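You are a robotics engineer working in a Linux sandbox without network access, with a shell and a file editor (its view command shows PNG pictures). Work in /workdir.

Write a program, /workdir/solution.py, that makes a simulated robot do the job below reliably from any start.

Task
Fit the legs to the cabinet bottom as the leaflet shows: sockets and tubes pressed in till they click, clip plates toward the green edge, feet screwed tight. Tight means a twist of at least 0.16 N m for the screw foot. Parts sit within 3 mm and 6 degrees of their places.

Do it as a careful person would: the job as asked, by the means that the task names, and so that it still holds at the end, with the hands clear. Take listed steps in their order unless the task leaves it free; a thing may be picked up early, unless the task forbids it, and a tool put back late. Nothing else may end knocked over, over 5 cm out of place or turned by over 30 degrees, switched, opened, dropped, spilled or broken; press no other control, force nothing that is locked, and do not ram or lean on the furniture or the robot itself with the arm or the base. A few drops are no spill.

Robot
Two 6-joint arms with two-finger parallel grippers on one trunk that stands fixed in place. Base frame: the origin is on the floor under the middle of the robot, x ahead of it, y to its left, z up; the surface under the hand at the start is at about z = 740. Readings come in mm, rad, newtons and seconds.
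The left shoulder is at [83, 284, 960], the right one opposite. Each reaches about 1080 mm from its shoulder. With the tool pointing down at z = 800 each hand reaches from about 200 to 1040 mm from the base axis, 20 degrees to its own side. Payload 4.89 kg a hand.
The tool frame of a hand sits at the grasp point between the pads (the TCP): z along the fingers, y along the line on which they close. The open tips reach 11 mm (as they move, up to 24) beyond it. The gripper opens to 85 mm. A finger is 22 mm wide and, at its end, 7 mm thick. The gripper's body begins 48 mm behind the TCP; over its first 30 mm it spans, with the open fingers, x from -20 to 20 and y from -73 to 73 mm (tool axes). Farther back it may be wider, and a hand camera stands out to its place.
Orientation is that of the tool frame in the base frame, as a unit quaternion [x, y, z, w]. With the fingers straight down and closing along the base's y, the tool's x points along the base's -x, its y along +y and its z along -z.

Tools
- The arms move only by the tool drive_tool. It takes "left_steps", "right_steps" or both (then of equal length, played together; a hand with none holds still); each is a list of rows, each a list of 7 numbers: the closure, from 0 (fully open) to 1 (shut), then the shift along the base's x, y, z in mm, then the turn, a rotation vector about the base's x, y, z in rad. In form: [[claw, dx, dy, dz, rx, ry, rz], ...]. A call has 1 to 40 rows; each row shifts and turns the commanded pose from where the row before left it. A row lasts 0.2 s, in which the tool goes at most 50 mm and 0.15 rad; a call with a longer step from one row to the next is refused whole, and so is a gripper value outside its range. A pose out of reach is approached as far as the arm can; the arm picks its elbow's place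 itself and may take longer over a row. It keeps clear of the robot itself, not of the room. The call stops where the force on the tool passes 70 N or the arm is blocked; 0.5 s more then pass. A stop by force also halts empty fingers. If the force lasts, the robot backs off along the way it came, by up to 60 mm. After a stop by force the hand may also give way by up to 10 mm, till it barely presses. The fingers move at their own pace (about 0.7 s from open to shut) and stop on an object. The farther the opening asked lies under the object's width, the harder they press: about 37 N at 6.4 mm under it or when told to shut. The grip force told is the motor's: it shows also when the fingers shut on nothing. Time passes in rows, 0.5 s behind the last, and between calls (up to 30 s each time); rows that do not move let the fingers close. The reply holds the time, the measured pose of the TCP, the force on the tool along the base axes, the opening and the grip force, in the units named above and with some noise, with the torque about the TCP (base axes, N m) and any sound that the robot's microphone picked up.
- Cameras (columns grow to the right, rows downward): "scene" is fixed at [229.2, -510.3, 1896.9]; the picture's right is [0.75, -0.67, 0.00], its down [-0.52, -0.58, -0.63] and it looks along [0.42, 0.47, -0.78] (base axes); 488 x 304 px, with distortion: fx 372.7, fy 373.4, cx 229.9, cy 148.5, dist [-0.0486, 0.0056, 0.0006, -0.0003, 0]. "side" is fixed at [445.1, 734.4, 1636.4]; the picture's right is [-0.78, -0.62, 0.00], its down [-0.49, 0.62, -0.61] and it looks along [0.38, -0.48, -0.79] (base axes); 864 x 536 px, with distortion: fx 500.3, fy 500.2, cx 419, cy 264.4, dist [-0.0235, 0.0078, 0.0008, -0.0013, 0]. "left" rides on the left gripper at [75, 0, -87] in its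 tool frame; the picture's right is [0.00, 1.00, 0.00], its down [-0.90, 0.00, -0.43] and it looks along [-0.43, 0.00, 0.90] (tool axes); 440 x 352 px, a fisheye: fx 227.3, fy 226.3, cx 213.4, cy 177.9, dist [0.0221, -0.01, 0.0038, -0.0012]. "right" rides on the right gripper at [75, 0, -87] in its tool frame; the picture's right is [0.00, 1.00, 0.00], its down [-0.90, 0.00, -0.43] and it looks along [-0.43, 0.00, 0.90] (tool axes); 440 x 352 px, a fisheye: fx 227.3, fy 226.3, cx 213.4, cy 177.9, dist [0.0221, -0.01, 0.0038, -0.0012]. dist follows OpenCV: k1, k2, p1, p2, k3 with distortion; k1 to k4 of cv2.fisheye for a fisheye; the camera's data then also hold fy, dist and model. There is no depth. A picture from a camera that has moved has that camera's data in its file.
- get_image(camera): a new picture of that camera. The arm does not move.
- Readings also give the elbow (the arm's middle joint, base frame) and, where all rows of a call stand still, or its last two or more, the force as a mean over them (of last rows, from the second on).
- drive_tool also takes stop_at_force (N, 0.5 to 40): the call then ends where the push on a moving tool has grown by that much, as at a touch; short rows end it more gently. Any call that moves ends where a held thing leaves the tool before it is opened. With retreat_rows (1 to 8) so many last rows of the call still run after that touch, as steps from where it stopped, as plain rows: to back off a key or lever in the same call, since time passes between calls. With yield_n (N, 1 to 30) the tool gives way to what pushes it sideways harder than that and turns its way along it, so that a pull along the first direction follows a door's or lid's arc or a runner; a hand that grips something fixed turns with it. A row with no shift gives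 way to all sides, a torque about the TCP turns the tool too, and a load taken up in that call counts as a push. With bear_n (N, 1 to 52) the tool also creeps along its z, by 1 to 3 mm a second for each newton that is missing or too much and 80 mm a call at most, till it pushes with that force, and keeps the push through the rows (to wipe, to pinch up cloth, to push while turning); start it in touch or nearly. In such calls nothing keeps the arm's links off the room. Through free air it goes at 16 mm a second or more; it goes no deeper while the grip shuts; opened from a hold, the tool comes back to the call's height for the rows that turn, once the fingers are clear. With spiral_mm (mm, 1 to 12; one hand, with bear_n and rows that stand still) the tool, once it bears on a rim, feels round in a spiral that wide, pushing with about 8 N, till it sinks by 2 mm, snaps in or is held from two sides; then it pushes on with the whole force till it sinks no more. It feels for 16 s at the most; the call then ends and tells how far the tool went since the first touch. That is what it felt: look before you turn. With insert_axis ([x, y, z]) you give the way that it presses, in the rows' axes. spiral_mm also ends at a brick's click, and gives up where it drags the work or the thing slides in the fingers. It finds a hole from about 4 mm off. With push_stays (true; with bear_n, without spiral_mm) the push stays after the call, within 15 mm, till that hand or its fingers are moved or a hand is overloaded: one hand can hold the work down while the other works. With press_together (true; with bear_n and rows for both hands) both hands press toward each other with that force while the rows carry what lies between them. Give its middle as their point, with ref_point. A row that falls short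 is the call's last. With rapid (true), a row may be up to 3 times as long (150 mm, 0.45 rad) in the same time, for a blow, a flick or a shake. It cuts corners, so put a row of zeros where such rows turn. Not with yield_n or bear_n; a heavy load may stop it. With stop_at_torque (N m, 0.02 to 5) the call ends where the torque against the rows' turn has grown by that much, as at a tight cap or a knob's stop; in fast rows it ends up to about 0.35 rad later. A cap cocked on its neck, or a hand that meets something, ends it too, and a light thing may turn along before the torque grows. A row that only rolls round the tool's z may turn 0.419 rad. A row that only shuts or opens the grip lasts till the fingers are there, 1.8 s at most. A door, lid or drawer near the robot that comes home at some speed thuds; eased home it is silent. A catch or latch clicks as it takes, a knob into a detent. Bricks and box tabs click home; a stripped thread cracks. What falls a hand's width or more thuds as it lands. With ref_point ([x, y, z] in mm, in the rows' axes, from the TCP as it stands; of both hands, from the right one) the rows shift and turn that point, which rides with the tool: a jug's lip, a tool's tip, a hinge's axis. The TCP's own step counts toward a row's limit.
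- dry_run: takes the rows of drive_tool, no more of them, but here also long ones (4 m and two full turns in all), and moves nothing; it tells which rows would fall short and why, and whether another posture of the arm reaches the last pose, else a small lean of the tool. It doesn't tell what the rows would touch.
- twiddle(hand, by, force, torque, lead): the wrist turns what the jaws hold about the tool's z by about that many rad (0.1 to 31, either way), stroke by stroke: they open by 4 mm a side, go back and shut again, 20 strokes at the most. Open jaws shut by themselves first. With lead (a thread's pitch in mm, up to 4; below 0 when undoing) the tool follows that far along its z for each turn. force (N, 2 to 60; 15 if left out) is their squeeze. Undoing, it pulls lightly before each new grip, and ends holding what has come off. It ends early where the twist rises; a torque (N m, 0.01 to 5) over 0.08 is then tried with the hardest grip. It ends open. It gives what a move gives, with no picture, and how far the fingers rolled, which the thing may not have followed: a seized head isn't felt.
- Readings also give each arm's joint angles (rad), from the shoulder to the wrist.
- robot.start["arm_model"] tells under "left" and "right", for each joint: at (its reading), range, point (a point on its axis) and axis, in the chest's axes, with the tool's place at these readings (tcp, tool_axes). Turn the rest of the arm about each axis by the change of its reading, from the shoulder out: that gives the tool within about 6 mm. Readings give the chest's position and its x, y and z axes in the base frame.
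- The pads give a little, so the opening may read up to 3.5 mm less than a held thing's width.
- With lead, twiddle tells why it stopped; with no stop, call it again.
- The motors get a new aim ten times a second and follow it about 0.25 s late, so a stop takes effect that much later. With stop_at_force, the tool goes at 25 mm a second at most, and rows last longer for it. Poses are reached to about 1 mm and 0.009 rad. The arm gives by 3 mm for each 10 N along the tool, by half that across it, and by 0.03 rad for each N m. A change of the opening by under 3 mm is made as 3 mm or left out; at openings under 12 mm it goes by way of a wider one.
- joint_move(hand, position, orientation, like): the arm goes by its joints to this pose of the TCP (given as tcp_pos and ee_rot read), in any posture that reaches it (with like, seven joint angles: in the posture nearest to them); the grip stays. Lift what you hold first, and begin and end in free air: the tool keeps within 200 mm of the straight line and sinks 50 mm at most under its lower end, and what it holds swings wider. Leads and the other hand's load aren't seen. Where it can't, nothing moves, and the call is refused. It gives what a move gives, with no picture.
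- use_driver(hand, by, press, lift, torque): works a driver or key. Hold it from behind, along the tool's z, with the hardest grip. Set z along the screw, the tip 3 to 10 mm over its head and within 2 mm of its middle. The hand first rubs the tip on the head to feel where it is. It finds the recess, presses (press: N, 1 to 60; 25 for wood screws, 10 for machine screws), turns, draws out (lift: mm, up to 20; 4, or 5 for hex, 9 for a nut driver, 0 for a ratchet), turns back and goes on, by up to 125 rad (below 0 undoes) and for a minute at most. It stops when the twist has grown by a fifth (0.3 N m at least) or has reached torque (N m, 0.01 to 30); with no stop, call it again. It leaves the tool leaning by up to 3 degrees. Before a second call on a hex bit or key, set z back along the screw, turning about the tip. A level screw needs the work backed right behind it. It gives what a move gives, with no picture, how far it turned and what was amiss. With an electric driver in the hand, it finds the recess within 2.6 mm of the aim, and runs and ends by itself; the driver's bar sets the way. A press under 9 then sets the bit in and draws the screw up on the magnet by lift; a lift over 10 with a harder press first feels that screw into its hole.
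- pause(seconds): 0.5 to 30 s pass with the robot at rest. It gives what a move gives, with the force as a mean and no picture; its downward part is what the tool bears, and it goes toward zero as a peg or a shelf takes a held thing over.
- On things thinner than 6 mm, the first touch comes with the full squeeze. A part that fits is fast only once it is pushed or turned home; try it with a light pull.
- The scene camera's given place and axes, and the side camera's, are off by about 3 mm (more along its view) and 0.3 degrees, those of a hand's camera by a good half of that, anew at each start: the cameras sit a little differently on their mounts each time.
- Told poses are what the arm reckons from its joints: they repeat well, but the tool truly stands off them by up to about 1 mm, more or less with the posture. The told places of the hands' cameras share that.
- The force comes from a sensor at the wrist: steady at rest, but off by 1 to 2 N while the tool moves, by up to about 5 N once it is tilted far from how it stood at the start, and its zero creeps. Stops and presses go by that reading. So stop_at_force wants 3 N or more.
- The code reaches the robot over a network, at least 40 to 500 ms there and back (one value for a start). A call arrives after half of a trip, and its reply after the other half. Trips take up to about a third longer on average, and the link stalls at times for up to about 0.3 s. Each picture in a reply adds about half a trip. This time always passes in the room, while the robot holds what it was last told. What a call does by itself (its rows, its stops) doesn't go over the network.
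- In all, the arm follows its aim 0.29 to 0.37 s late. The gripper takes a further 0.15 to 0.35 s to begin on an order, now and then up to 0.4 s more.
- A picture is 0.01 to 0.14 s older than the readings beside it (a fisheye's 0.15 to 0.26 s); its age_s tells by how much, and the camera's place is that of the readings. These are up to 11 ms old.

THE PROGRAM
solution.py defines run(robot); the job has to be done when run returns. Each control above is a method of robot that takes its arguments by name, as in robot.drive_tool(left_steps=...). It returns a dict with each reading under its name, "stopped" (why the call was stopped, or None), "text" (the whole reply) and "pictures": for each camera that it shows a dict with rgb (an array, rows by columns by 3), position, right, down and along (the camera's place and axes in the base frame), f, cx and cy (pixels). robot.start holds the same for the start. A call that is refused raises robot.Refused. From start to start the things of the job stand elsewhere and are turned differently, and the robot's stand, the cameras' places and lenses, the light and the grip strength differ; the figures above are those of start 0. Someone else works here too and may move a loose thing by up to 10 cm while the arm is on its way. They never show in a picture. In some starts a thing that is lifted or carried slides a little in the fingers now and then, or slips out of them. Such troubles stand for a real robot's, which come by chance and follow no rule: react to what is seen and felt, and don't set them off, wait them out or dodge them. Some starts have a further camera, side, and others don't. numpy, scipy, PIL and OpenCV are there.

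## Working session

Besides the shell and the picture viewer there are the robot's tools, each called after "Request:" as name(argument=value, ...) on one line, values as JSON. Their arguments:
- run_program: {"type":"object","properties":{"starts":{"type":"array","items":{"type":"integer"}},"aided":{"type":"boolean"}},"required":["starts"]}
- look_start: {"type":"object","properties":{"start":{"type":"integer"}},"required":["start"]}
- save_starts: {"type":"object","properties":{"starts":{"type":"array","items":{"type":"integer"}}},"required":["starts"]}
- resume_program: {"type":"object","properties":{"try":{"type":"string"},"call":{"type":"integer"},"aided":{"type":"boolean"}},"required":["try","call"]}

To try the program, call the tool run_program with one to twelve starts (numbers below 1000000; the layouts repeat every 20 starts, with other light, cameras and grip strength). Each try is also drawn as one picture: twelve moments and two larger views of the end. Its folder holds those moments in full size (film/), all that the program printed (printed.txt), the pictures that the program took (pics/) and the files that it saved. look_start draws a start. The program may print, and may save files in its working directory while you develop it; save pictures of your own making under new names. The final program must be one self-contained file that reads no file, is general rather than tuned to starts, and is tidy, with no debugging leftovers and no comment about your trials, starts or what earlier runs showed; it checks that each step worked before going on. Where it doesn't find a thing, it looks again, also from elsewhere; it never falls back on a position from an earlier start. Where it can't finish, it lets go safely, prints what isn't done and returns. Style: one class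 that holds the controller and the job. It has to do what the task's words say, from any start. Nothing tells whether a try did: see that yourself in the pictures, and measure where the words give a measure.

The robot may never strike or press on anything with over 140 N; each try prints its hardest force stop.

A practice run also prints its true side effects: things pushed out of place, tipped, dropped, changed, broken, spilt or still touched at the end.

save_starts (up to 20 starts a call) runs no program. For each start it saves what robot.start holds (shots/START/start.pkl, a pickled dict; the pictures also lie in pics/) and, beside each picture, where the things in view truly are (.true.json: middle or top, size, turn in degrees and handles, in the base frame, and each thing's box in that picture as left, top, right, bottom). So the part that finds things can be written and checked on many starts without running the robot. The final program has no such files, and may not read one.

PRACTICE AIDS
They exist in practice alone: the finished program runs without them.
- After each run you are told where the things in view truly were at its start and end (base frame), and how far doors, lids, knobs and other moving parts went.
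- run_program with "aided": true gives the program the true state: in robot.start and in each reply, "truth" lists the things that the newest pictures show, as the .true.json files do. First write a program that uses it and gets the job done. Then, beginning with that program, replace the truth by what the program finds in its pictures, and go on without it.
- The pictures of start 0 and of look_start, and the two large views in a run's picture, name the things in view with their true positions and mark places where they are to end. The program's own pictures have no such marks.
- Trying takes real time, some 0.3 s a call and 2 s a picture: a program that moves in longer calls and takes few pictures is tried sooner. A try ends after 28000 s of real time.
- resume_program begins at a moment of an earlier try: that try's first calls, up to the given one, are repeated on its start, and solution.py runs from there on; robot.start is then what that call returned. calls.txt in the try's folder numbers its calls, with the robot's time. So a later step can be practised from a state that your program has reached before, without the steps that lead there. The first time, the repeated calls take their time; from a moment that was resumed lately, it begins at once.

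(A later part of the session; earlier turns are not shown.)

```bash
cd /workdir; cat src/50_plan.py; cat dev/debug_tail.py
```

```text
    # ------------------------------------------------------------------ planning

    def seated(self, kind, leg, height=None):
        """A part as it sits on a leg, or at another height over the panel on that leg's axis."""
        local = [*leg.spot, SEAT[kind] if height is None else height]
        return self.make(kind, self.panel.pos + self.panel.rot @ local, self.panel.rot)

    def hand_spheres(self, opening):
        """Spheres (x, y, z, radius) that cover the hand, in its tool frame."""
        gap, tip, outer = opening / 2, self.tip_reach(opening), 54 + 0.22 * opening
        quarter = [(7.5, gap + 3.5, tip - 3.5, 3.5), (2.5, gap + 3.5, tip - 3.5, 3.5), (5.5, gap + 5.5, tip - 13, 5.5),
                   (5.5, gap + 5.5, tip - 23, 5.5), (5.5, gap + 6, tip - 33, 6), (7, gap + 8, tip - 45, 9),
                   (12, gap / 2 + 10, -55, 8), (5, (gap + outer) / 2, -52, 11), (5, outer - 10, -56, 11),
                   (5, outer - 14, -80, 13), (8, 9, -60, 12), (6, 24, -70, 15)]
        spheres = [(x * a, y * b, z, radius) for x, y, z, radius in quarter for a in (-1, 1) for b in (-1, 1)]
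        return np.array(spheres + [(0, 0, -110, 42), (0, 0, -150, 42), (0, 0, -195, 44), (82, 0, -100, 24),
                                   (54, 0, -104, 20), (-42, -9, -101, 22), (-42, 9, -101, 22)])

    def posture(self, hand, poses):
        """The reach that is left at these poses (below 0 where they can't be taken) and spheres along the arm."""
        arm, tool = self.arms[hand], self.tool_axes(poses)
        wrist = poses[:, :3] - arm.length * tool[:, :, 2] - arm.base
        radius = np.maximum(np.hypot(wrist[:, 0], wrist[:, 1]), 200)
        azimuth = np.arctan2(wrist[:, 1], wrist[:, 0]) - np.arcsin(arm.offset / radius)
        normal = np.stack([-np.sin(azimuth), np.cos(azimuth), 0 * azimuth], 1)
        link = np.cross(tool[:, :, 2], normal)
        bend = np.maximum(np.linalg.norm(link, axis=1), 1e-6)
        link /= bend[:, None]
        joint = wrist - arm.link * link - arm.offset * normal
        span = np.linalg.norm(joint, axis=1)
        roll = np.arctan2(-(link * tool[:, :, 1]).sum(1), -(link * tool[:, :, 0]).sum(1))
        roll = poses[:, 3] - azimuth + self.wrap(roll - poses[:, 3] + azimuth)
        slack = np.minimum(arm.upper + arm.fore - span, span - 220)
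        slack = np.where((np.abs(roll) < arm.roll_limit - 0.12) & (bend > 0.45), slack, -1.0)
        along = (arm.upper ** 2 - arm.fore ** 2 + span ** 2) / (2 * span)
        rise = np.sqrt(np.maximum(arm.upper ** 2 - along ** 2, 0))
        elbow = (along[:, None] * joint + rise[:, None] * np.cross(joint, normal)) / span[:, None]
        centres = [wrist, wrist - arm.link * link, joint + 0.45 * arm.offset * normal, joint - 0.1 * arm.offset * normal]
        centres += [joint + (elbow - joint) * share for share in (0.2, 0.4, 0.6, 0.8, 1.0)]
        return slack, np.stack(centres, 1) + arm.base, np.array([54, 50, 42, 41, 40, 40, 42, 48, 60])

    @staticmethod
    def above(height):
        """What a height over a level top is worth as a gap: the top's own height is known well."""
        return np.minimum(6 * height, height + 10)

    def clearance(self, hand, poses, opening, held=None, loose=None):
        """The least gap from arm, hand and held part to the cell at each pose, and the reach that is left."""
        poses = np.reshape(poses, (-1, 5))
        slack, centres, radii = self.posture(hand, poses)
        spheres = self.hand_spheres(opening)
        if held is not None:
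            points = np.vstack([self.corners(box, 8) for box in held.shape])
            points = np.vstack([points, points * [1, 1, 0.5]]) @ held.rot.T + held.pos
            spheres = np.vstack([spheres, np.column_stack([points, np.ones(len(points))])])
        centres = np.hstack([centres, poses[:, None, :3] + spheres[:, :3] @ self.tool_axes(poses).swapaxes(1, 2)])
        radii = np.broadcast_to(np.r_[radii, spheres[:, 3]], centres.shape[:2])
        gaps = self.above(centres[..., 2] - radii - self.table)
        if self.panel is not None:
            gaps = np.minimum(gaps, np.maximum(self.distance(self.panel, centres) - radii,
                                               self.above(centres[..., 2] - radii - self.panel.pos[2])))
        for thing in self.walls + self.stands:
            gaps = np.minimum(gaps, self.distance(thing, centres) - radii)
        fitted = [self.seated(kind, leg) for leg in self.legs for kind in leg.fitted]
        for thing in fitted + (self.loose if loose is None else loose):
            near = np.linalg.norm(centres - self.middle(thing), axis=2) - radii < 100
            gaps[near] = np.minimum(gaps[near], self.distance(thing, centres[near]) - radii[near])
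        return gaps.min(1), slack

    @staticmethod
    def strain(gap, slack):
        """What it costs to come this close to things and to the end of the arm's reach."""
        cost = np.maximum(14 - gap, 0) ** 2 / 40 + np.maximum(28 - slack, 0) ** 2 / 100
        cost += MARGINAL * ((gap < LEAST_GAP) | (slack < LEAST_SLACK))
        return np.where((gap > 1) & (slack > LEAST_SLACK / 2), cost, np.inf)

    @staticmethod
    def line(start, end, step, turn=0.125):
        """Poses from the start (left out) to the end, in steps of at most this length and turn."""
        change = end - start
        count = int(np.ceil(max(np.linalg.norm(change[:3]) / step, np.hypot(*change[3:]) / turn, 1e-6)))
        return start + change * np.arange(1, count + 1)[:, None] / count

    def shifted(self, pose, shift=(0, 0, 0), back=0.0):
        """A pose moved by a shift, and back along its own fingers."""
        moved = np.array(pose, float)
        moved[..., :3] += np.asarray(shift) - back * self.tool_axes(moved)[..., 2]
        return moved

    def route(self, hand, goal):
        """Corner poses of the lowest clear way to a goal: up, across and down."""
        arm = self.arms[hand]
        start, (gap, slack) = arm.pose, self.clearance(hand, [arm.pose, goal], arm.opening, arm.held)
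        if slack[1] < LEAST_SLACK / 2 or gap[1] < min(gap[0], 1):
            return None
        home = np.r_[arm.base[0] + 560, arm.base[1] * 0.2 if hand == "right" else arm.base[1]]
        for room, (pull, lean), rise in product((TRAVEL_GAP, LEAST_GAP), DETOURS, RISES):
            ends = [np.r_[pose[:2], max(start[2], goal[2]) + rise, pose[3:]] for pose in (start, goal)]
            inner = [np.r_[pose[:2] + pull * (home - pose[:2]), pose[2:4], lean * pose[4]] for pose in ends]
            for corners in ([ends[0], *inner, ends[1], goal], [*inner, goal])[:2 if pull else 1]:
                stretches = [self.line(a, b, 12) for a, b in zip([start] + corners, corners)]
                needs = [min(room, gap[0] - 1)] + [room] * (len(corners) - 2) + [min(room, gap[1] - 1)]
                gaps, slack = self.clearance(hand, np.vstack(stretches), arm.opening, arm.held)
                if slack[1:].min() > LEAST_SLACK / 2 and np.all(gaps > np.repeat(needs, list(map(len, stretches)))):
                    return corners
        return None

    def grasps(self, part, grip):
        """Hand poses that take a part by a grip; the fingertips stay off what is under them."""
        axis, line, step = part.rot[:, 2], part.rot @ grip.line, grip.step * DEG
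        if abs(axis[2]) < np.cos(UPRIGHT) and step < np.pi:
            line, step = np.cross(UP, axis), np.pi
        yaws = self.wrap(np.arctan2(-line[0], line[1]), step) + step * np.arange(-20, 21)
        anchor = part.pos + part.rot @ grip.anchor
        poses = np.array([[*anchor, yaw, pitch] for yaw in yaws[np.abs(yaws) < 3.6] for pitch in GRASP_PITCHES])
        tools, bite = self.tool_axes(poses), grip.bite
        for way, room in ((UP, anchor[2] - self.floor_under(anchor)), (axis, grip.room)):
            across, _, along = (way @ tools).T
            bite = np.minimum(bite, (room - TIP_GAP - 11 * np.abs(across)) / np.maximum(-along, 1e-3))
        poses[:, :3] += (bite - self.tip_reach(grip.width))[:, None] * tools[:, :, 2]
        return poses[(bite > 1) & (abs(line[2]) < 0.45)]

    def in_hand(self, part, tcp, tool):
        return self.make(part.kind, (part.pos - tcp) @ tool, tool.T @ part.rot)

    def in_room(self, held, tcp, tool):
        return self.make(held.kind, tcp + tool @ held.pos, tool @ held.rot)

    @staticmethod
    def upright_pitch(held):
        return np.arctan2(-held.rot[0, 2], -held.rot[2, 2])

    def holds_at(self, held, target):
        """Hand poses that stand the held part upright at a target, in each turn that is as good as the target's."""
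        pitch = self.upright_pitch(held)
        level = self.tool_axes(np.array([0, 0, 0, 0, pitch])) @ held.rot
        step = 2 * np.pi if held.kind == "clip" else GRIPS[held.kind][0].step * DEG
        yaw = np.arctan2(target.rot[1, 0], target.rot[0, 0]) - np.arctan2(level[1, 0], level[0, 0])
        yaws = self.wrap(yaw, step) + step * np.arange(-20, 21)
        poses = np.array([[*target.pos, yaw, pitch] for yaw in yaws[np.abs(yaws) < 3.6]])
        poses[:, :3] -= self.tool_axes(poses) @ held.pos
        return poses

    def set_downs(self, held, width, loose):
        """Hand poses that rest the held part between the legs, each with a cost for how badly it then stands."""
        if held.kind == "clip" and held.rot[2, 2] > 0:
            held = self.flipped(held)
        spots = np.array(STAGING_SPOTS) @ self.panel.rot.T + self.panel.pos
        room = np.min([self.distance(part, spots + 15 * UP) for part in loose] + [np.full(len(spots), 60.0)], 0)
        pitches = {np.clip(self.upright_pitch(held), -most, most) for most in np.array([65, 55, 45, 35]) * DEG}
        poses, cost = np.split(np.array([[*spot, yaw, pitch, (60 - gap) / 10 + MARGINAL * (gap < 35)]
                                         for spot, gap in zip(spots, room) for pitch in pitches
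                                         for yaw in np.arange(-195, 200, 15) * DEG]), [5], 1)
        tools = self.tool_axes(poses)
        tips = [(x, 0, self.tip_reach(width)) for x in (-11, 11)]
        bottom = (tools[:, 2] @ self.hull(held).T).min(1)
        drop = np.maximum(bottom - (tools[:, 2] @ np.transpose(tips)).min(1) + TIP_GAP, 0)
        poses[:, :2] -= tools[:, :2] @ self.middle(held)
        poses[:, 2] += drop - bottom
        turns = tools @ held.rot
        askew = (1 - turns[:, :, 0] @ self.panel.rot[:, 0]) * (held.kind == "clip")
        tilt = np.arccos(np.clip(turns[:, 2, 2], -1, 1))
        return poses, cost[:, 0] + drop / 4 + 8 * askew + 10 * tilt + 10 * np.tanh(tilt / 0.25) ** 2

    def best_hold(self, hand, held, width, target, loose):
        """The cost and the hand pose of the best way to lower a held part onto a target, or else to set it down."""
        if target is None:
            (poses, cost), rise = self.set_downs(held, width, loose), LIFT
        else:
            poses, rise = self.holds_at(held, target), ENTRY[held.kind] - SEAT[held.kind] + HOVER
            heading = np.arctan2(*(target.pos - self.arms[hand].base)[1::-1]) / 2
            cost = (poses[:, 3] - heading) ** 2 + (poses[:, 4] / 0.35) ** 2
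        samples = [self.shifted(poses, height * UP) for height in np.linspace(0, rise, 2 if target is None else 5)]
        cost = cost + self.strain(*self.tightest(hand, samples, width, loose))
        samples = [poses, self.shifted(poses, back=LEAVE)]
        cost += 0.3 * self.strain(*self.tightest(hand, samples, width + RELEASE, loose))
        return cost.min(), poses[cost.argmin()]

    def tightest(self, hand, samples, opening, loose):
        """The least gap and reach on each of several ways, given as a list of stages with a pose for each way."""
        return np.reshape(self.clearance(hand, samples, opening, None, loose), (2, len(samples), -1)).min(1)

    def ways_to(self, hand, part, grip):
        """The clear ways to take a part by a grip as cost, pose and opening, the cheapest first."""
        poses, ways = self.grasps(part, grip), []
        if not len(poses):
            return ways
        others = [thing for thing in self.loose if thing is not part]
        samples = [self.shifted(poses, back=back) for back in np.linspace(0, APPROACH, 5)]
        cost = 0.4 * poses[:, 3] ** 2 + (poses[:, 4] / 0.5) ** 2 + (poses[:, 4] < 0)
        cost += 3 * sum(np.all(np.abs(poses - pose) < [20, 20, 20, 0.45, 0.2], 1) for pose in self.tried)
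        lifted = self.tightest(hand, [self.shifted(poses, LIFT * UP)], grip.width, others)
        closes = self.tightest(hand, [poses], grip.width + 6, [part])[0] > 0
        for spare, penalty in ((26, 0.0), (13, 1.0)):
            opening = min(grip.width + spare, FULL_OPENING)
            clear = closes & (self.tightest(hand, samples, opening, [part])[0] > 1.5)
            total = cost + penalty + self.strain(*np.minimum(self.tightest(hand, samples, opening, others), lifted))
            ways += [(c, pose, opening) for c, pose in zip(total[clear], poses[clear]) if c < MARGINAL]
        return sorted(ways, key=lambda way: way[0])

    def choose(self, parts, leg, fitting):
        """The cheapest plan to take one of these parts, to fit it on a leg or else to set it down; None if none is."""
        best, least = None, MARGINAL
        for hand, extra in zip(self.hands_for(leg), (0, 12 if fitting else 1)):
            for part in parts:
                others = [thing for thing in self.loose if thing is not part]
                target = self.seated(part.kind, leg) if fitting else None
                far = fitting * (np.linalg.norm(part.pos - self.seated(part.kind, leg).pos) / 200) ** 2
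                for grip in GRIPS[part.kind][:1 if fitting else None]:
                    holds = {}
                    for cost, pose, opening in self.ways_to(hand, part, grip):
                        if cost + extra + far >= least:
                            break
                        held = self.in_hand(part, pose[:3], self.tool_axes(pose))
                        key = tuple(np.round(np.r_[held.rot[:, 2], held.rot[:, 0] * (part.kind == "clip")], 2))
                        if key not in holds:
                            holds[key] = self.best_hold(hand, held, grip.width, target, others)[0]
                        if cost + extra + far + holds[key] < least:
                            least = cost + extra + far + holds[key]
                            best = SimpleNamespace(hand=hand, part=part, grip=grip, pose=pose, opening=opening,
                                                   fitting=fitting)
        self.least = least
        return best

    @staticmethod
    def hands_for(leg):
        return HANDS if leg.spot[1] > 0 else HANDS[::-1]


import pickle, time, traceback
OPT = eval(open('/workdir/dev/opt.txt').read())
class Spy:
    def __init__(s, r): s.r = r; s.start = r.start; s.Refused = r.Refused; s.truth = []; s.n = 0; s.log = open('calls.log', 'w')
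    def get_image(s, **k):
        s.n += 1; r = s.r.get_image(**k); s.truth = r.get('truth', []); return r
    def drive_tool(s, **k):
        s.n += 1; r = s.r.drive_tool(**k); h = 'left' if 'left_steps' in k else 'right'
        e = (Rotation.from_quat(r[h + '_ee_rot']) * Rotation.from_quat([0, 1, 0, 0]).inv()).as_euler('ZYX', degrees=True)
        extra = [l for l in r['text'].split('\n') if not l.startswith(('stops so far', 'time_s', 'left_', 'right_', 'chest ', 'left joints', 'right joints'))]
        print(s.n, r['time_s'], h[0], len(k[h + '_steps']), {a: b for a, b in k.items() if 'steps' not in a and 'axis' not in a} or '', r[h + '_tcp_pos'], e.round(1).tolist(), 'F', r[h + '_contact_force'], 'T', r[h + '_ft_torque'][2], 'w', r[h + '_width'], r[h + '_gripper_force'], [x[:75] for x in extra] or '', file=s.log, flush=True)
        if OPT.get('watch'):
            T = s.r.get_image(camera='scene').get('truth', []); s.n += 1
            print('   W', [(q['name'].split()[-1][:4], *[int(c) for c in q['centre']], int(q['yaw'])) for q in T if any(w in q['name'] for w in OPT['watch']) and q['centre'][2] > OPT.get('above', 0)], file=s.log, flush=True)
        if s.n > OPT.get('calls', 1e9): raise SystemExit
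        return r
class Debug(LegFitter):
    def say(s, *a): print(s.robot.n, *a, file=s.robot.log, flush=True)
    def true(s, t):
        c = [q for q in s.robot.truth if t.kind in q['name']]
        if not c: return 'no truth'
        m = s.middle(t) + (t.rot @ [-6.7, 0, 0] if t.kind == 'clip' else 0)
        q = min(c, key=lambda q: np.linalg.norm(m - q['centre']))
        yaw = np.degrees(np.arctan2(t.rot[1, 0], t.rot[0, 0])) - 90 - q['yaw']
        return 'err %s yaw %.1f tilt %.1f/%s' % ((m - q['centre']).round(1), s.wrap(yaw, {'socket': 90, 'clip': 360}.get(t.kind, 1e-3)), np.degrees(np.arccos(min(1, t.rot[2, 2]))), q['tilt'])
    def look(s, hand):
        v = super().look(hand); a = s.arms[hand]
        pickle.dump(dict(picture=v.picture, truth=s.robot.truth, hand=hand, arms=s.arms, panel=s.panel, loose=s.loose, legs=s.legs, table=s.table, walls=s.walls, stands=s.stands, span=s.table_span), open('look%04d.pkl' % s.robot.n, 'wb'))
        return v
    def survey(s, *a):
        super().survey(*a); s.say('SURVEY', s.panel.pos.round(1), s.table_span.round().ravel(), [(p.kind[0], *p.pos[:2].round().astype(int).tolist(), round(p.share, 2)) for p in s.loose])
    def note(s, what, *f):
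        rv = lambda a, b: np.degrees(Rotation.from_matrix(b.rot @ a.rot.T).as_rotvec()).round(1)
        if what == 'pick': s.say('PICK', f[3].kind, f[0].hand, 'w', f[0].grip.width, np.degrees(f[0].pose[3:]).round(), 'share %.2f' % f[1], 'moved', (f[3].pos - f[2].pos).round(1), s.true(f[3]))
        elif what == 'in hand': s.say('HAND', f[2].kind, 'share %.2f' % f[1], *(('moved', (f[3].pos - f[2].pos).round(1), rv(f[2], f[3]), s.true(f[3]), '| prior', s.true(f[2])) if f[3] else ()))
        elif what == 'leg': s.say('LEG', f[0].name, 'share %.2f' % f[1], 'moved', (f[3].pos - f[2]).round(1), 'at', f[3].pos.round(1), 'lean', (f[3].rot[:2, 2] * 130).round(1))
        elif what == 'set': s.say('SET', s.arms[f[0]].held.kind, f[1].name, 'rim', f[2], 'click', f[3], 'off', (s.arms[f[0]].pose - f[5])[:3].round(1))
        elif what == 'check': s.say('CHECK', f[1], 'share %.2f' % f[2], *(((f[3].pos - s.seated(f[1], f[0]).pos).round(1), 'yaw %.1f' % np.degrees(np.arctan2(f[3].rot[1, 0], f[3].rot[0, 0]))) if f[3] else ('NONE',)))
        elif what == 'setback': s.say('SETBACK', f[0]); print('  at call', s.robot.n)
        else: s.say(what.upper(), *[np.round(x, 2) if isinstance(x, (float, np.ndarray)) else x for x in f])
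import os
def resumed(robot, d):
    if robot.start['time_s'] < 1: return
    st = pickle.load(open(open('/workdir/dev/resume.txt').read().strip(), 'rb'))
    for k in ('panel', 'loose', 'legs', 'table', 'walls', 'stands'): setattr(d, k, st[k])
    for g in d.legs: g.done = getattr(g, 'done', list(g.fitted))
    d.table_span, d.surveyed = st['span'], True
    for h in HANDS:
        for k, v in vars(st['arms'][h]).items(): setattr(d.arms[h], k, v)
        d.take_aim(h)
    for t in d.loose + [a.held for a in d.arms.values() if a.held is not None]: t.shape = np.array(SHAPES[t.kind], float)
    d.first_look = lambda: None; real = d.survey
    def skip(*a): d.survey = real
    d.survey = skip
def run(robot):
    t = time.time(); spy = Spy(robot)
    if robot.start['time_s'] > 1: spy.start = pickle.load(open('/workdir/shots/0/start.pkl', 'rb'))
    d = Debug(spy); d.reply = robot.start; resumed(robot, d); 
    try: d.run()
    except SystemExit: pass
    print('calls', d.robot.n, 'sim', d.reply['time_s'], 'real %.0f' % (time.time() - t))
```

Request:
run_program(starts=[21,26], aided=true)

```text
start 21: the program ran to its end; ended at 1858 s after 575 calls; force stops 0; side effects: none; picture: runs/022_start21/film.png
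truly, at the start (base frame, mm): kickboard clip middle [859.0, 554.0, 749.0], turned -115.0 degrees; kickboard clip middle [877.0, -158.0, 749.0], turned -53.0 degrees; peg socket middle [752.0, 511.0, 760.0], turned -90.0 degrees; leg tube middle [935.0, 474.0, 802.0], turned -68.0 degrees; screw foot middle [633.0, 480.0, 760.0], turned -77.0 degrees; peg socket middle [770.0, -145.0, 760.0], turned -114.0 degrees; leg tube middle [979.0, -70.0, 802.0], turned -103.0 degrees; screw foot middle [641.0, -121.0, 760.0], turned -85.0 degrees; peg socket middle [715.0, 615.0, 760.0], turned -85.0 degrees; leg tube middle [1013.0, 471.0, 802.0], turned -73.0 degrees; screw foot middle [629.0, 613.0, 760.0], turned -109.0 degrees; peg socket middle [838.0, -280.0, 760.0], turned -86.0 degrees; leg tube middle [938.0, -228.0, 802.0], turned -71.0 degrees; screw foot middle [655.0, -234.0, 760.0], turned -86.0 degrees; cabinet bottom panel middle [794.0, 175.0, 749.0], turned -90.0 degrees
truly, at the end (base frame, mm): kickboard clip middle [708.0, 360.0, 797.0], turned -89.0 degrees; kickboard clip middle [710.0, -20.0, 797.0], turned -86.0 degrees; peg socket middle [878.0, 361.0, 768.0], turned -90.0 degrees; leg tube middle [878.0, 361.0, 826.0], turned -67.0 degrees; screw foot middle [878.0, 361.0, 888.0], turned -66.0 degrees; peg socket middle [880.0, -19.0, 768.0], turned -90.0 degrees; leg tube middle [880.0, -19.0, 826.0], turned -102.0 degrees; screw foot middle [880.0, -19.0, 888.0], turned -61.0 degrees; peg socket middle [714.0, 360.0, 768.0], turned -90.0 degrees; leg tube middle [714.0, 360.0, 826.0], turned -33.0 degrees; screw foot middle [714.0, 360.0, 888.0], turned -92.0 degrees; peg socket middle [716.0, -20.0, 768.0], turned 0.0 degrees; leg tube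 middle [716.0, -20.0, 826.0], turned -167.0 degrees; screw foot middle [716.0, -20.0, 888.0], turned -36.0 degrees
Setback: the tube slipped out of the right hand
  at call 195
Setback: no tube is seen on the front right leg
  at call 200
All legs are fitted.
calls 575 sim 1857.6 real 2508

start 26: the program ran to its end; ended at 1927 s after 698 calls; force stops 0; side effects: none; picture: runs/022_start26/film.png
truly, at the start (base frame, mm): kickboard clip middle [868.0, 487.0, 749.0], turned -89.0 degrees; kickboard clip middle [822.0, -122.0, 749.0], turned -72.0 degrees; peg socket middle [771.0, 510.0, 760.0], turned -85.0 degrees; leg tube middle [968.0, 500.0, 802.0], turned -65.0 degrees; screw foot middle [685.0, 495.0, 760.0], turned -122.0 degrees; peg socket middle [741.0, -141.0, 760.0], turned -85.0 degrees; leg tube middle [1031.0, -124.0, 802.0], turned -79.0 degrees; screw foot middle [655.0, -134.0, 760.0], turned -68.0 degrees; peg socket middle [840.0, 623.0, 760.0], turned -91.0 degrees; leg tube middle [915.0, 633.0, 802.0], turned -58.0 degrees; screw foot middle [687.0, 620.0, 760.0], turned -66.0 degrees; peg socket middle [750.0, -275.0, 760.0], turned -69.0 degrees; leg tube middle [951.0, -202.0, 802.0], turned -56.0 degrees; screw foot middle [643.0, -227.0, 760.0], turned -111.0 degrees
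truly, at the end (base frame, mm): kickboard clip middle [708.0, 364.0, 797.0], turned -94.0 degrees; kickboard clip middle [822.0, -122.0, 749.0], turned -72.0 degrees; peg socket middle [879.0, 363.0, 768.0], turned -90.0 degrees; leg tube middle [879.0, 363.0, 826.0], turned -65.0 degrees; screw foot middle [879.0, 363.0, 888.0], turned -112.0 degrees; peg socket middle [877.0, -17.0, 768.0], turned -90.0 degrees; leg tube middle [718.0, 266.0, 775.0], turned 103.0 degrees; screw foot middle [877.0, -17.0, 888.0], turned -63.0 degrees; peg socket middle [715.0, 364.0, 768.0], turned -90.0 degrees; leg tube middle [715.0, 364.0, 826.0], turned -55.0 degrees; screw foot middle [715.0, 364.0, 888.0], turned -51.0 degrees; peg socket middle [713.0, -16.0, 768.0], turned 0.0 degrees; leg tube middle [877.0, -17.0, 826.0], turned -26.0 degrees; screw foot middle [643.0, -227.0, 760.0], turned -111.0 degrees
Setback: a clip isn't where it was
  at call 154
Setback: the tube stuck on its way down
  at call 219
Setback: no tube is seen on the front right leg
  at call 233
Setback: no tube is seen on the front right leg
  at call 262
Setback: no tube is seen on the front right leg
  at call 291
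Setback: no tube is seen on the front right leg
  at call 320
Setback: no tube is seen on the front right leg
  at call 349
Setback: no tube is seen on the front right leg
  at call 378
Setback: no tube is seen on the front right leg
  at call 407
Setback: no tube is seen on the front right leg
  at call 436
Not done: front right tube, front right clip, front right foot
calls 698 sim 1926.9 real 2303
```

```bash
cd /workdir; ls runs | tail -5; grep -E '^[0-9]+ [A-Z]' runs/022_start26/calls.log | cut -c1-230 | head -70
```

```text
020_start47
020_start48
021_start0
022_start21
022_start26
30 SURVEY [793.2 173.8 759.5] [ 568. -421. 1263.  769.] [('f', 655, -134, np.float64(0.86)), ('f', 643, -228, np.float64(0.83)), ('s', 750, -275, np.float64(0.78)), ('s', 839, 621, np.float64(0.74)), ('t', 1030, -124, np.float64(0
36 PICK socket left w 41.5 [5. 0.] share 0.94 moved [ 0.4 -0.  -0.2] err [-0.2 -2.   0.8] yaw 0.3 tilt 0.0/0
42 HAND socket share 0.86 moved [ 1.3  0.  -0.7] [ 0.  -0.3  0.2] err [ 0.9 -1.7  0.4] yaw 0.1 tilt 0.5/0 | prior err [-0.3 -1.7  1.2] yaw -0.1 tilt 0.3/0
42 HOLES 3 [ 0.57 -0.93 -0.74]
47 SET socket rear left rim True click True off [ 1.1  0.6 -6.5]
55 PICK socket left w 41.5 [-1.  5.] share 0.93 moved [ 0.6  0.2 -0.3] err [ 0.  -2.2  0.7] yaw -0.4 tilt 0.0/0
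61 HAND socket share 0.96 moved [ 1.5 -0.  -0.9] [-0.   0.   0.3] err [ 1.7 -1.2 -0. ] yaw -0.0 tilt 0.3/0 | prior err [ 0.1 -1.2  0.9] yaw -0.4 tilt 0.3/0
61 HOLES 3 [ 0.05 -0.16 -0.33]
66 SET socket front left rim True click True off [ 1.  -0.1 -6.3]
75 PICK socket right w 41.5 [5. 5.] share 0.90 moved [ 1.5 -0.  -0.3] err [0.4 0.1 1.6] yaw -0.3 tilt 0.0/0
81 HAND socket share 0.95 moved [ 0.7 -0.1 -0.4] [-0.   0.1  0.3] err [1.  0.2 1.1] yaw -0.1 tilt 0.0/0 | prior err [0.2 0.3 1.5] yaw -0.4 tilt 0.1/0
81 HOLES 2 [2.21 1.76 0.29]
83 HAND socket share 0.96 moved [-0.1 -0.   0. ] [ 0.   0.3 -0. ] err [1.  0.3 1.5] yaw -0.0 tilt 0.3/0 | prior err [1.  0.4 1.5] yaw -0.0 tilt 0.0/0
83 HOLES 5 [1.59 2.01 0.75]
88 SET socket rear right rim True click True off [ 0.5  0.8 -5. ]
96 PICK socket right w 41.5 [-69.  15.] share 0.92 moved [-0.3 -0.5 -0.4] err [-0.6 -0.8  1.4] yaw 0.3 tilt 0.0/0
102 HAND socket share 0.94 moved [ 1.4 -0.2 -0.7] [-0.  -0.1  0.5] err [1.3 0.5 0.4] yaw 0.1 tilt 0.2/0 | prior err [-0.   0.7  1.1] yaw -0.4 tilt 0.3/0
102 HOLES 4 [-1.39  0.2  -0.4 ]
107 SET socket front right rim True click True off [ 0.1  1.  -4.9]
115 PICK tube left w 33.5 [ 0. 10.] share 0.76 moved [ 0.3  0.7 -0.2] err [-0.5 -2.  -0.1] yaw -0.0 tilt 0.0/0
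121 HAND tube share 0.85 moved [ 0.6 -0.1  1.4] [-0.  -0.9 -0. ] err [-0.5 -1.6  1.7] yaw 0.0 tilt 0.8/0 | prior err [-0.2 -1.6  0.3] yaw 0.0 tilt 0.1/0
121 LEG rear left share 0.86 moved [ 1.4 -2.9 -0. ] at [877.3 362.5 758.4] lean [0. 0.]
127 SET tube rear left rim False click True off [ 0.8 -0.2 -3.4]
135 PICK tube left w 33.5 [0. 5.] share 0.74 moved [-0.7  0.4 -0.1] err [-0.  -1.7 -0.3] yaw -0.0 tilt 0.0/0
141 HAND tube share 0.81 moved [ 0.5 -0.2  1.2] [-0.  -0.6 -0. ] err [-0.6 -1.5  0.8] yaw -0.0 tilt 0.4/0 | prior err [-0.5 -1.4 -0.5] yaw 0.0 tilt 0.2/0
141 LEG front left share 0.88 moved [ 0.7  1.6 -0. ] at [714.  363.1 758.4] lean [0. 0.]
147 SET tube front left rim False click True off [ 1.1  0.1 -3.1]
154 SETBACK a clip isn't where it was
180 SURVEY [793.1 173.8 758.4] [ 568. -421. 1263.  769.] [('f', 655, -134, np.float64(0.86)), ('f', 643, -227, np.float64(0.84)), ('t', 1030, -124, np.float64(0.73)), ('t', 950, -201, np.float64(0.71)), ('f', 685, 493, np.float64(
185 PICK tube right w 33.5 [-20.  30.] share 0.86 moved [ 1.2 -0.6  0.1] err [-0.1 -0.   0.7] yaw 0.0 tilt 0.0/0
191 HAND tube share 0.79 moved [ 0.4 -0.2  1.6] [ 0.1 -0.9 -0. ] err [-0.9  0.5  2.1] yaw 0.0 tilt 1.0/0 | prior err [-0.3  0.8  0.5] yaw -0.0 tilt 0.4/0
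191 LEG rear right share 0.91 moved [ 1.9  0.5 -0. ] at [876.7 -16.3 758.7] lean [0. 0.]
197 SET tube rear right rim False click True off [ 0.3  1.1 -7.8]
205 PICK tube right w 33.5 [10. 30.] share 0.78 moved [ 1.1 -0.4 -0.3] err [ 0.4 -0.4  0.5] yaw 0.0 tilt 0.0/0
211 HAND tube share 0.61 moved [15.4  5.2 -2.9] [  3.9 -11.    0.1] err [ 4.1  1.6 -4. ] yaw -0.0 tilt 11.6/0 | prior err [0.3 0.5 0.2] yaw -0.0 tilt 0.1/0
211 LEG front right share 0.84 moved [ 0.5 -0.3 -0.1] at [713.2 -15.5 758.6] lean [0. 0.]
217 SET tube front right rim False click False off [4.4 3.6 7.7]
219 SETBACK the tube stuck on its way down
221 HAND tube share 0.63 moved [-7.  -3.  -9.1] [-1.6  4.1  0. ] err [  0.2   0.2 -22.5] yaw -0.0 tilt 4.6/17 | prior err [  2.8   1.4 -13.3] yaw -0.0 tilt 0.4/17
221 LEG front right share 0.61 moved [-0.5  0.2 -0.1] at [712.7 -15.3 758.7] lean [0. 0.]
227 SET tube front right rim False click False off [ 6.   1.9 -7.1]
233 CHECK tube share 0.30 NONE
233 SETBACK no tube is seen on the front right leg
259 SURVEY [793.4 173.6 758.7] [ 568. -421. 1263.  769.] [('f', 643, -228, np.float64(0.82)), ('f', 687, 618, np.float64(0.66)), ('f', 685, 493, np.float64(0.66)), ('c', 874, 485, np.float64(0.46)), ('c', 1232, -142, np.float64(0.
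262 CHECK tube share 0.30 NONE
262 SETBACK no tube is seen on the front right leg
288 SURVEY [793.2 172.8 758.7] [ 568. -421. 1263.  769.] [('f', 643, -228, np.float64(0.81)), ('f', 687, 618, np.float64(0.58)), ('f', 685, 493, np.float64(0.54)), ('c', 874, 485, np.float64(0.51)), ('c', 827, -121, np.float64(0.3
291 CHECK tube share 0.30 NONE
291 SETBACK no tube is seen on the front right leg
317 SURVEY [793.2 173.5 758.7] [ 568. -421. 1263.  769.] [('f', 644, -227, np.float64(0.78)), ('f', 655, -135, np.float64(0.77)), ('f', 687, 618, np.float64(0.63)), ('f', 685, 494, np.float64(0.61)), ('c', 874, 486, np.float64(0.4
320 CHECK tube share 0.30 NONE
320 SETBACK no tube is seen on the front right leg
346 SURVEY [793.5 173.3 758.7] [ 568. -421. 1263.  769.] [('f', 643, -227, np.float64(0.77)), ('f', 654, -134, np.float64(0.75)), ('f', 687, 617, np.float64(0.73)), ('f', 685, 493, np.float64(0.68)), ('c', 875, 485, np.float64(0.5
349 CHECK tube share 0.30 NONE
349 SETBACK no tube is seen on the front right leg
375 SURVEY [793.5 173.6 758.7] [ 568. -421. 1263.  769.] [('f', 654, -134, np.float64(0.83)), ('f', 643, -228, np.float64(0.81)), ('f', 685, 493, np.float64(0.68)), ('f', 687, 618, np.float64(0.66)), ('c', 874, 485, np.float64(0.5
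378 CHECK tube share 0.30 NONE
378 SETBACK no tube is seen on the front right leg
404 SURVEY [793.2 172.6 758.7] [ 568. -421. 1263.  769.] [('f', 643, -228, np.float64(0.84)), ('f', 687, 618, np.float64(0.62)), ('f', 685, 494, np.float64(0.54)), ('c', 874, 485, np.float64(0.53)), ('c', 827, -121, np.float64(0.3
407 CHECK tube share 0.30 NONE
407 SETBACK no tube is seen on the front right leg
433 SURVEY [793.2 173.5 758.7] [ 568. -421. 1263.  769.] [('f', 655, -135, np.float64(0.8)), ('f', 643, -227, np.float64(0.79)), ('f', 687, 618, np.float64(0.64)), ('f', 686, 494, np.float64(0.62)), ('c', 874, 486, np.float64(0.45
436 CHECK tube share 0.30 NONE
436 SETBACK no tube is seen on the front right leg
462 SURVEY [793.4 173.3 758.7] [ 568. -421. 1263.  769.] [('f', 643, -227, np.float64(0.81)), ('f', 654, -134, np.float64(0.77)), ('f', 687, 617, np.float64(0.75)), ('f', 685, 493, np.float64(0.7)), ('c', 875, 485, np.float64(0.57
468 PICK clip left w 44 [ 0. 15.] share 0.82 moved [0.4 0.6 0. ] err [ 0.4 -1.4  0.4] yaw -0.9 tilt 0.0/0
474 HAND clip share 0.81 moved [0.7 0.  0.5] [-0.  -0.4 -0. ] err [ 0.8 -1.3  1.3] yaw -0.3 tilt 0.6/0 | prior err [ 0.2 -1.3  0.8] yaw -0.3 tilt 0.2/0
474 LEG front left share 0.87 moved [ 1.2 -0.4 -0. ] at [714.3 363.2 758.4] lean [-0.2  0. ]
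478 HOOK [ 0.84 -0.09 -3.23] [-0.75 -0.01 -0.  ]
480 SET clip front left rim False click False off [ 0.8 -0.1  4. ]
```

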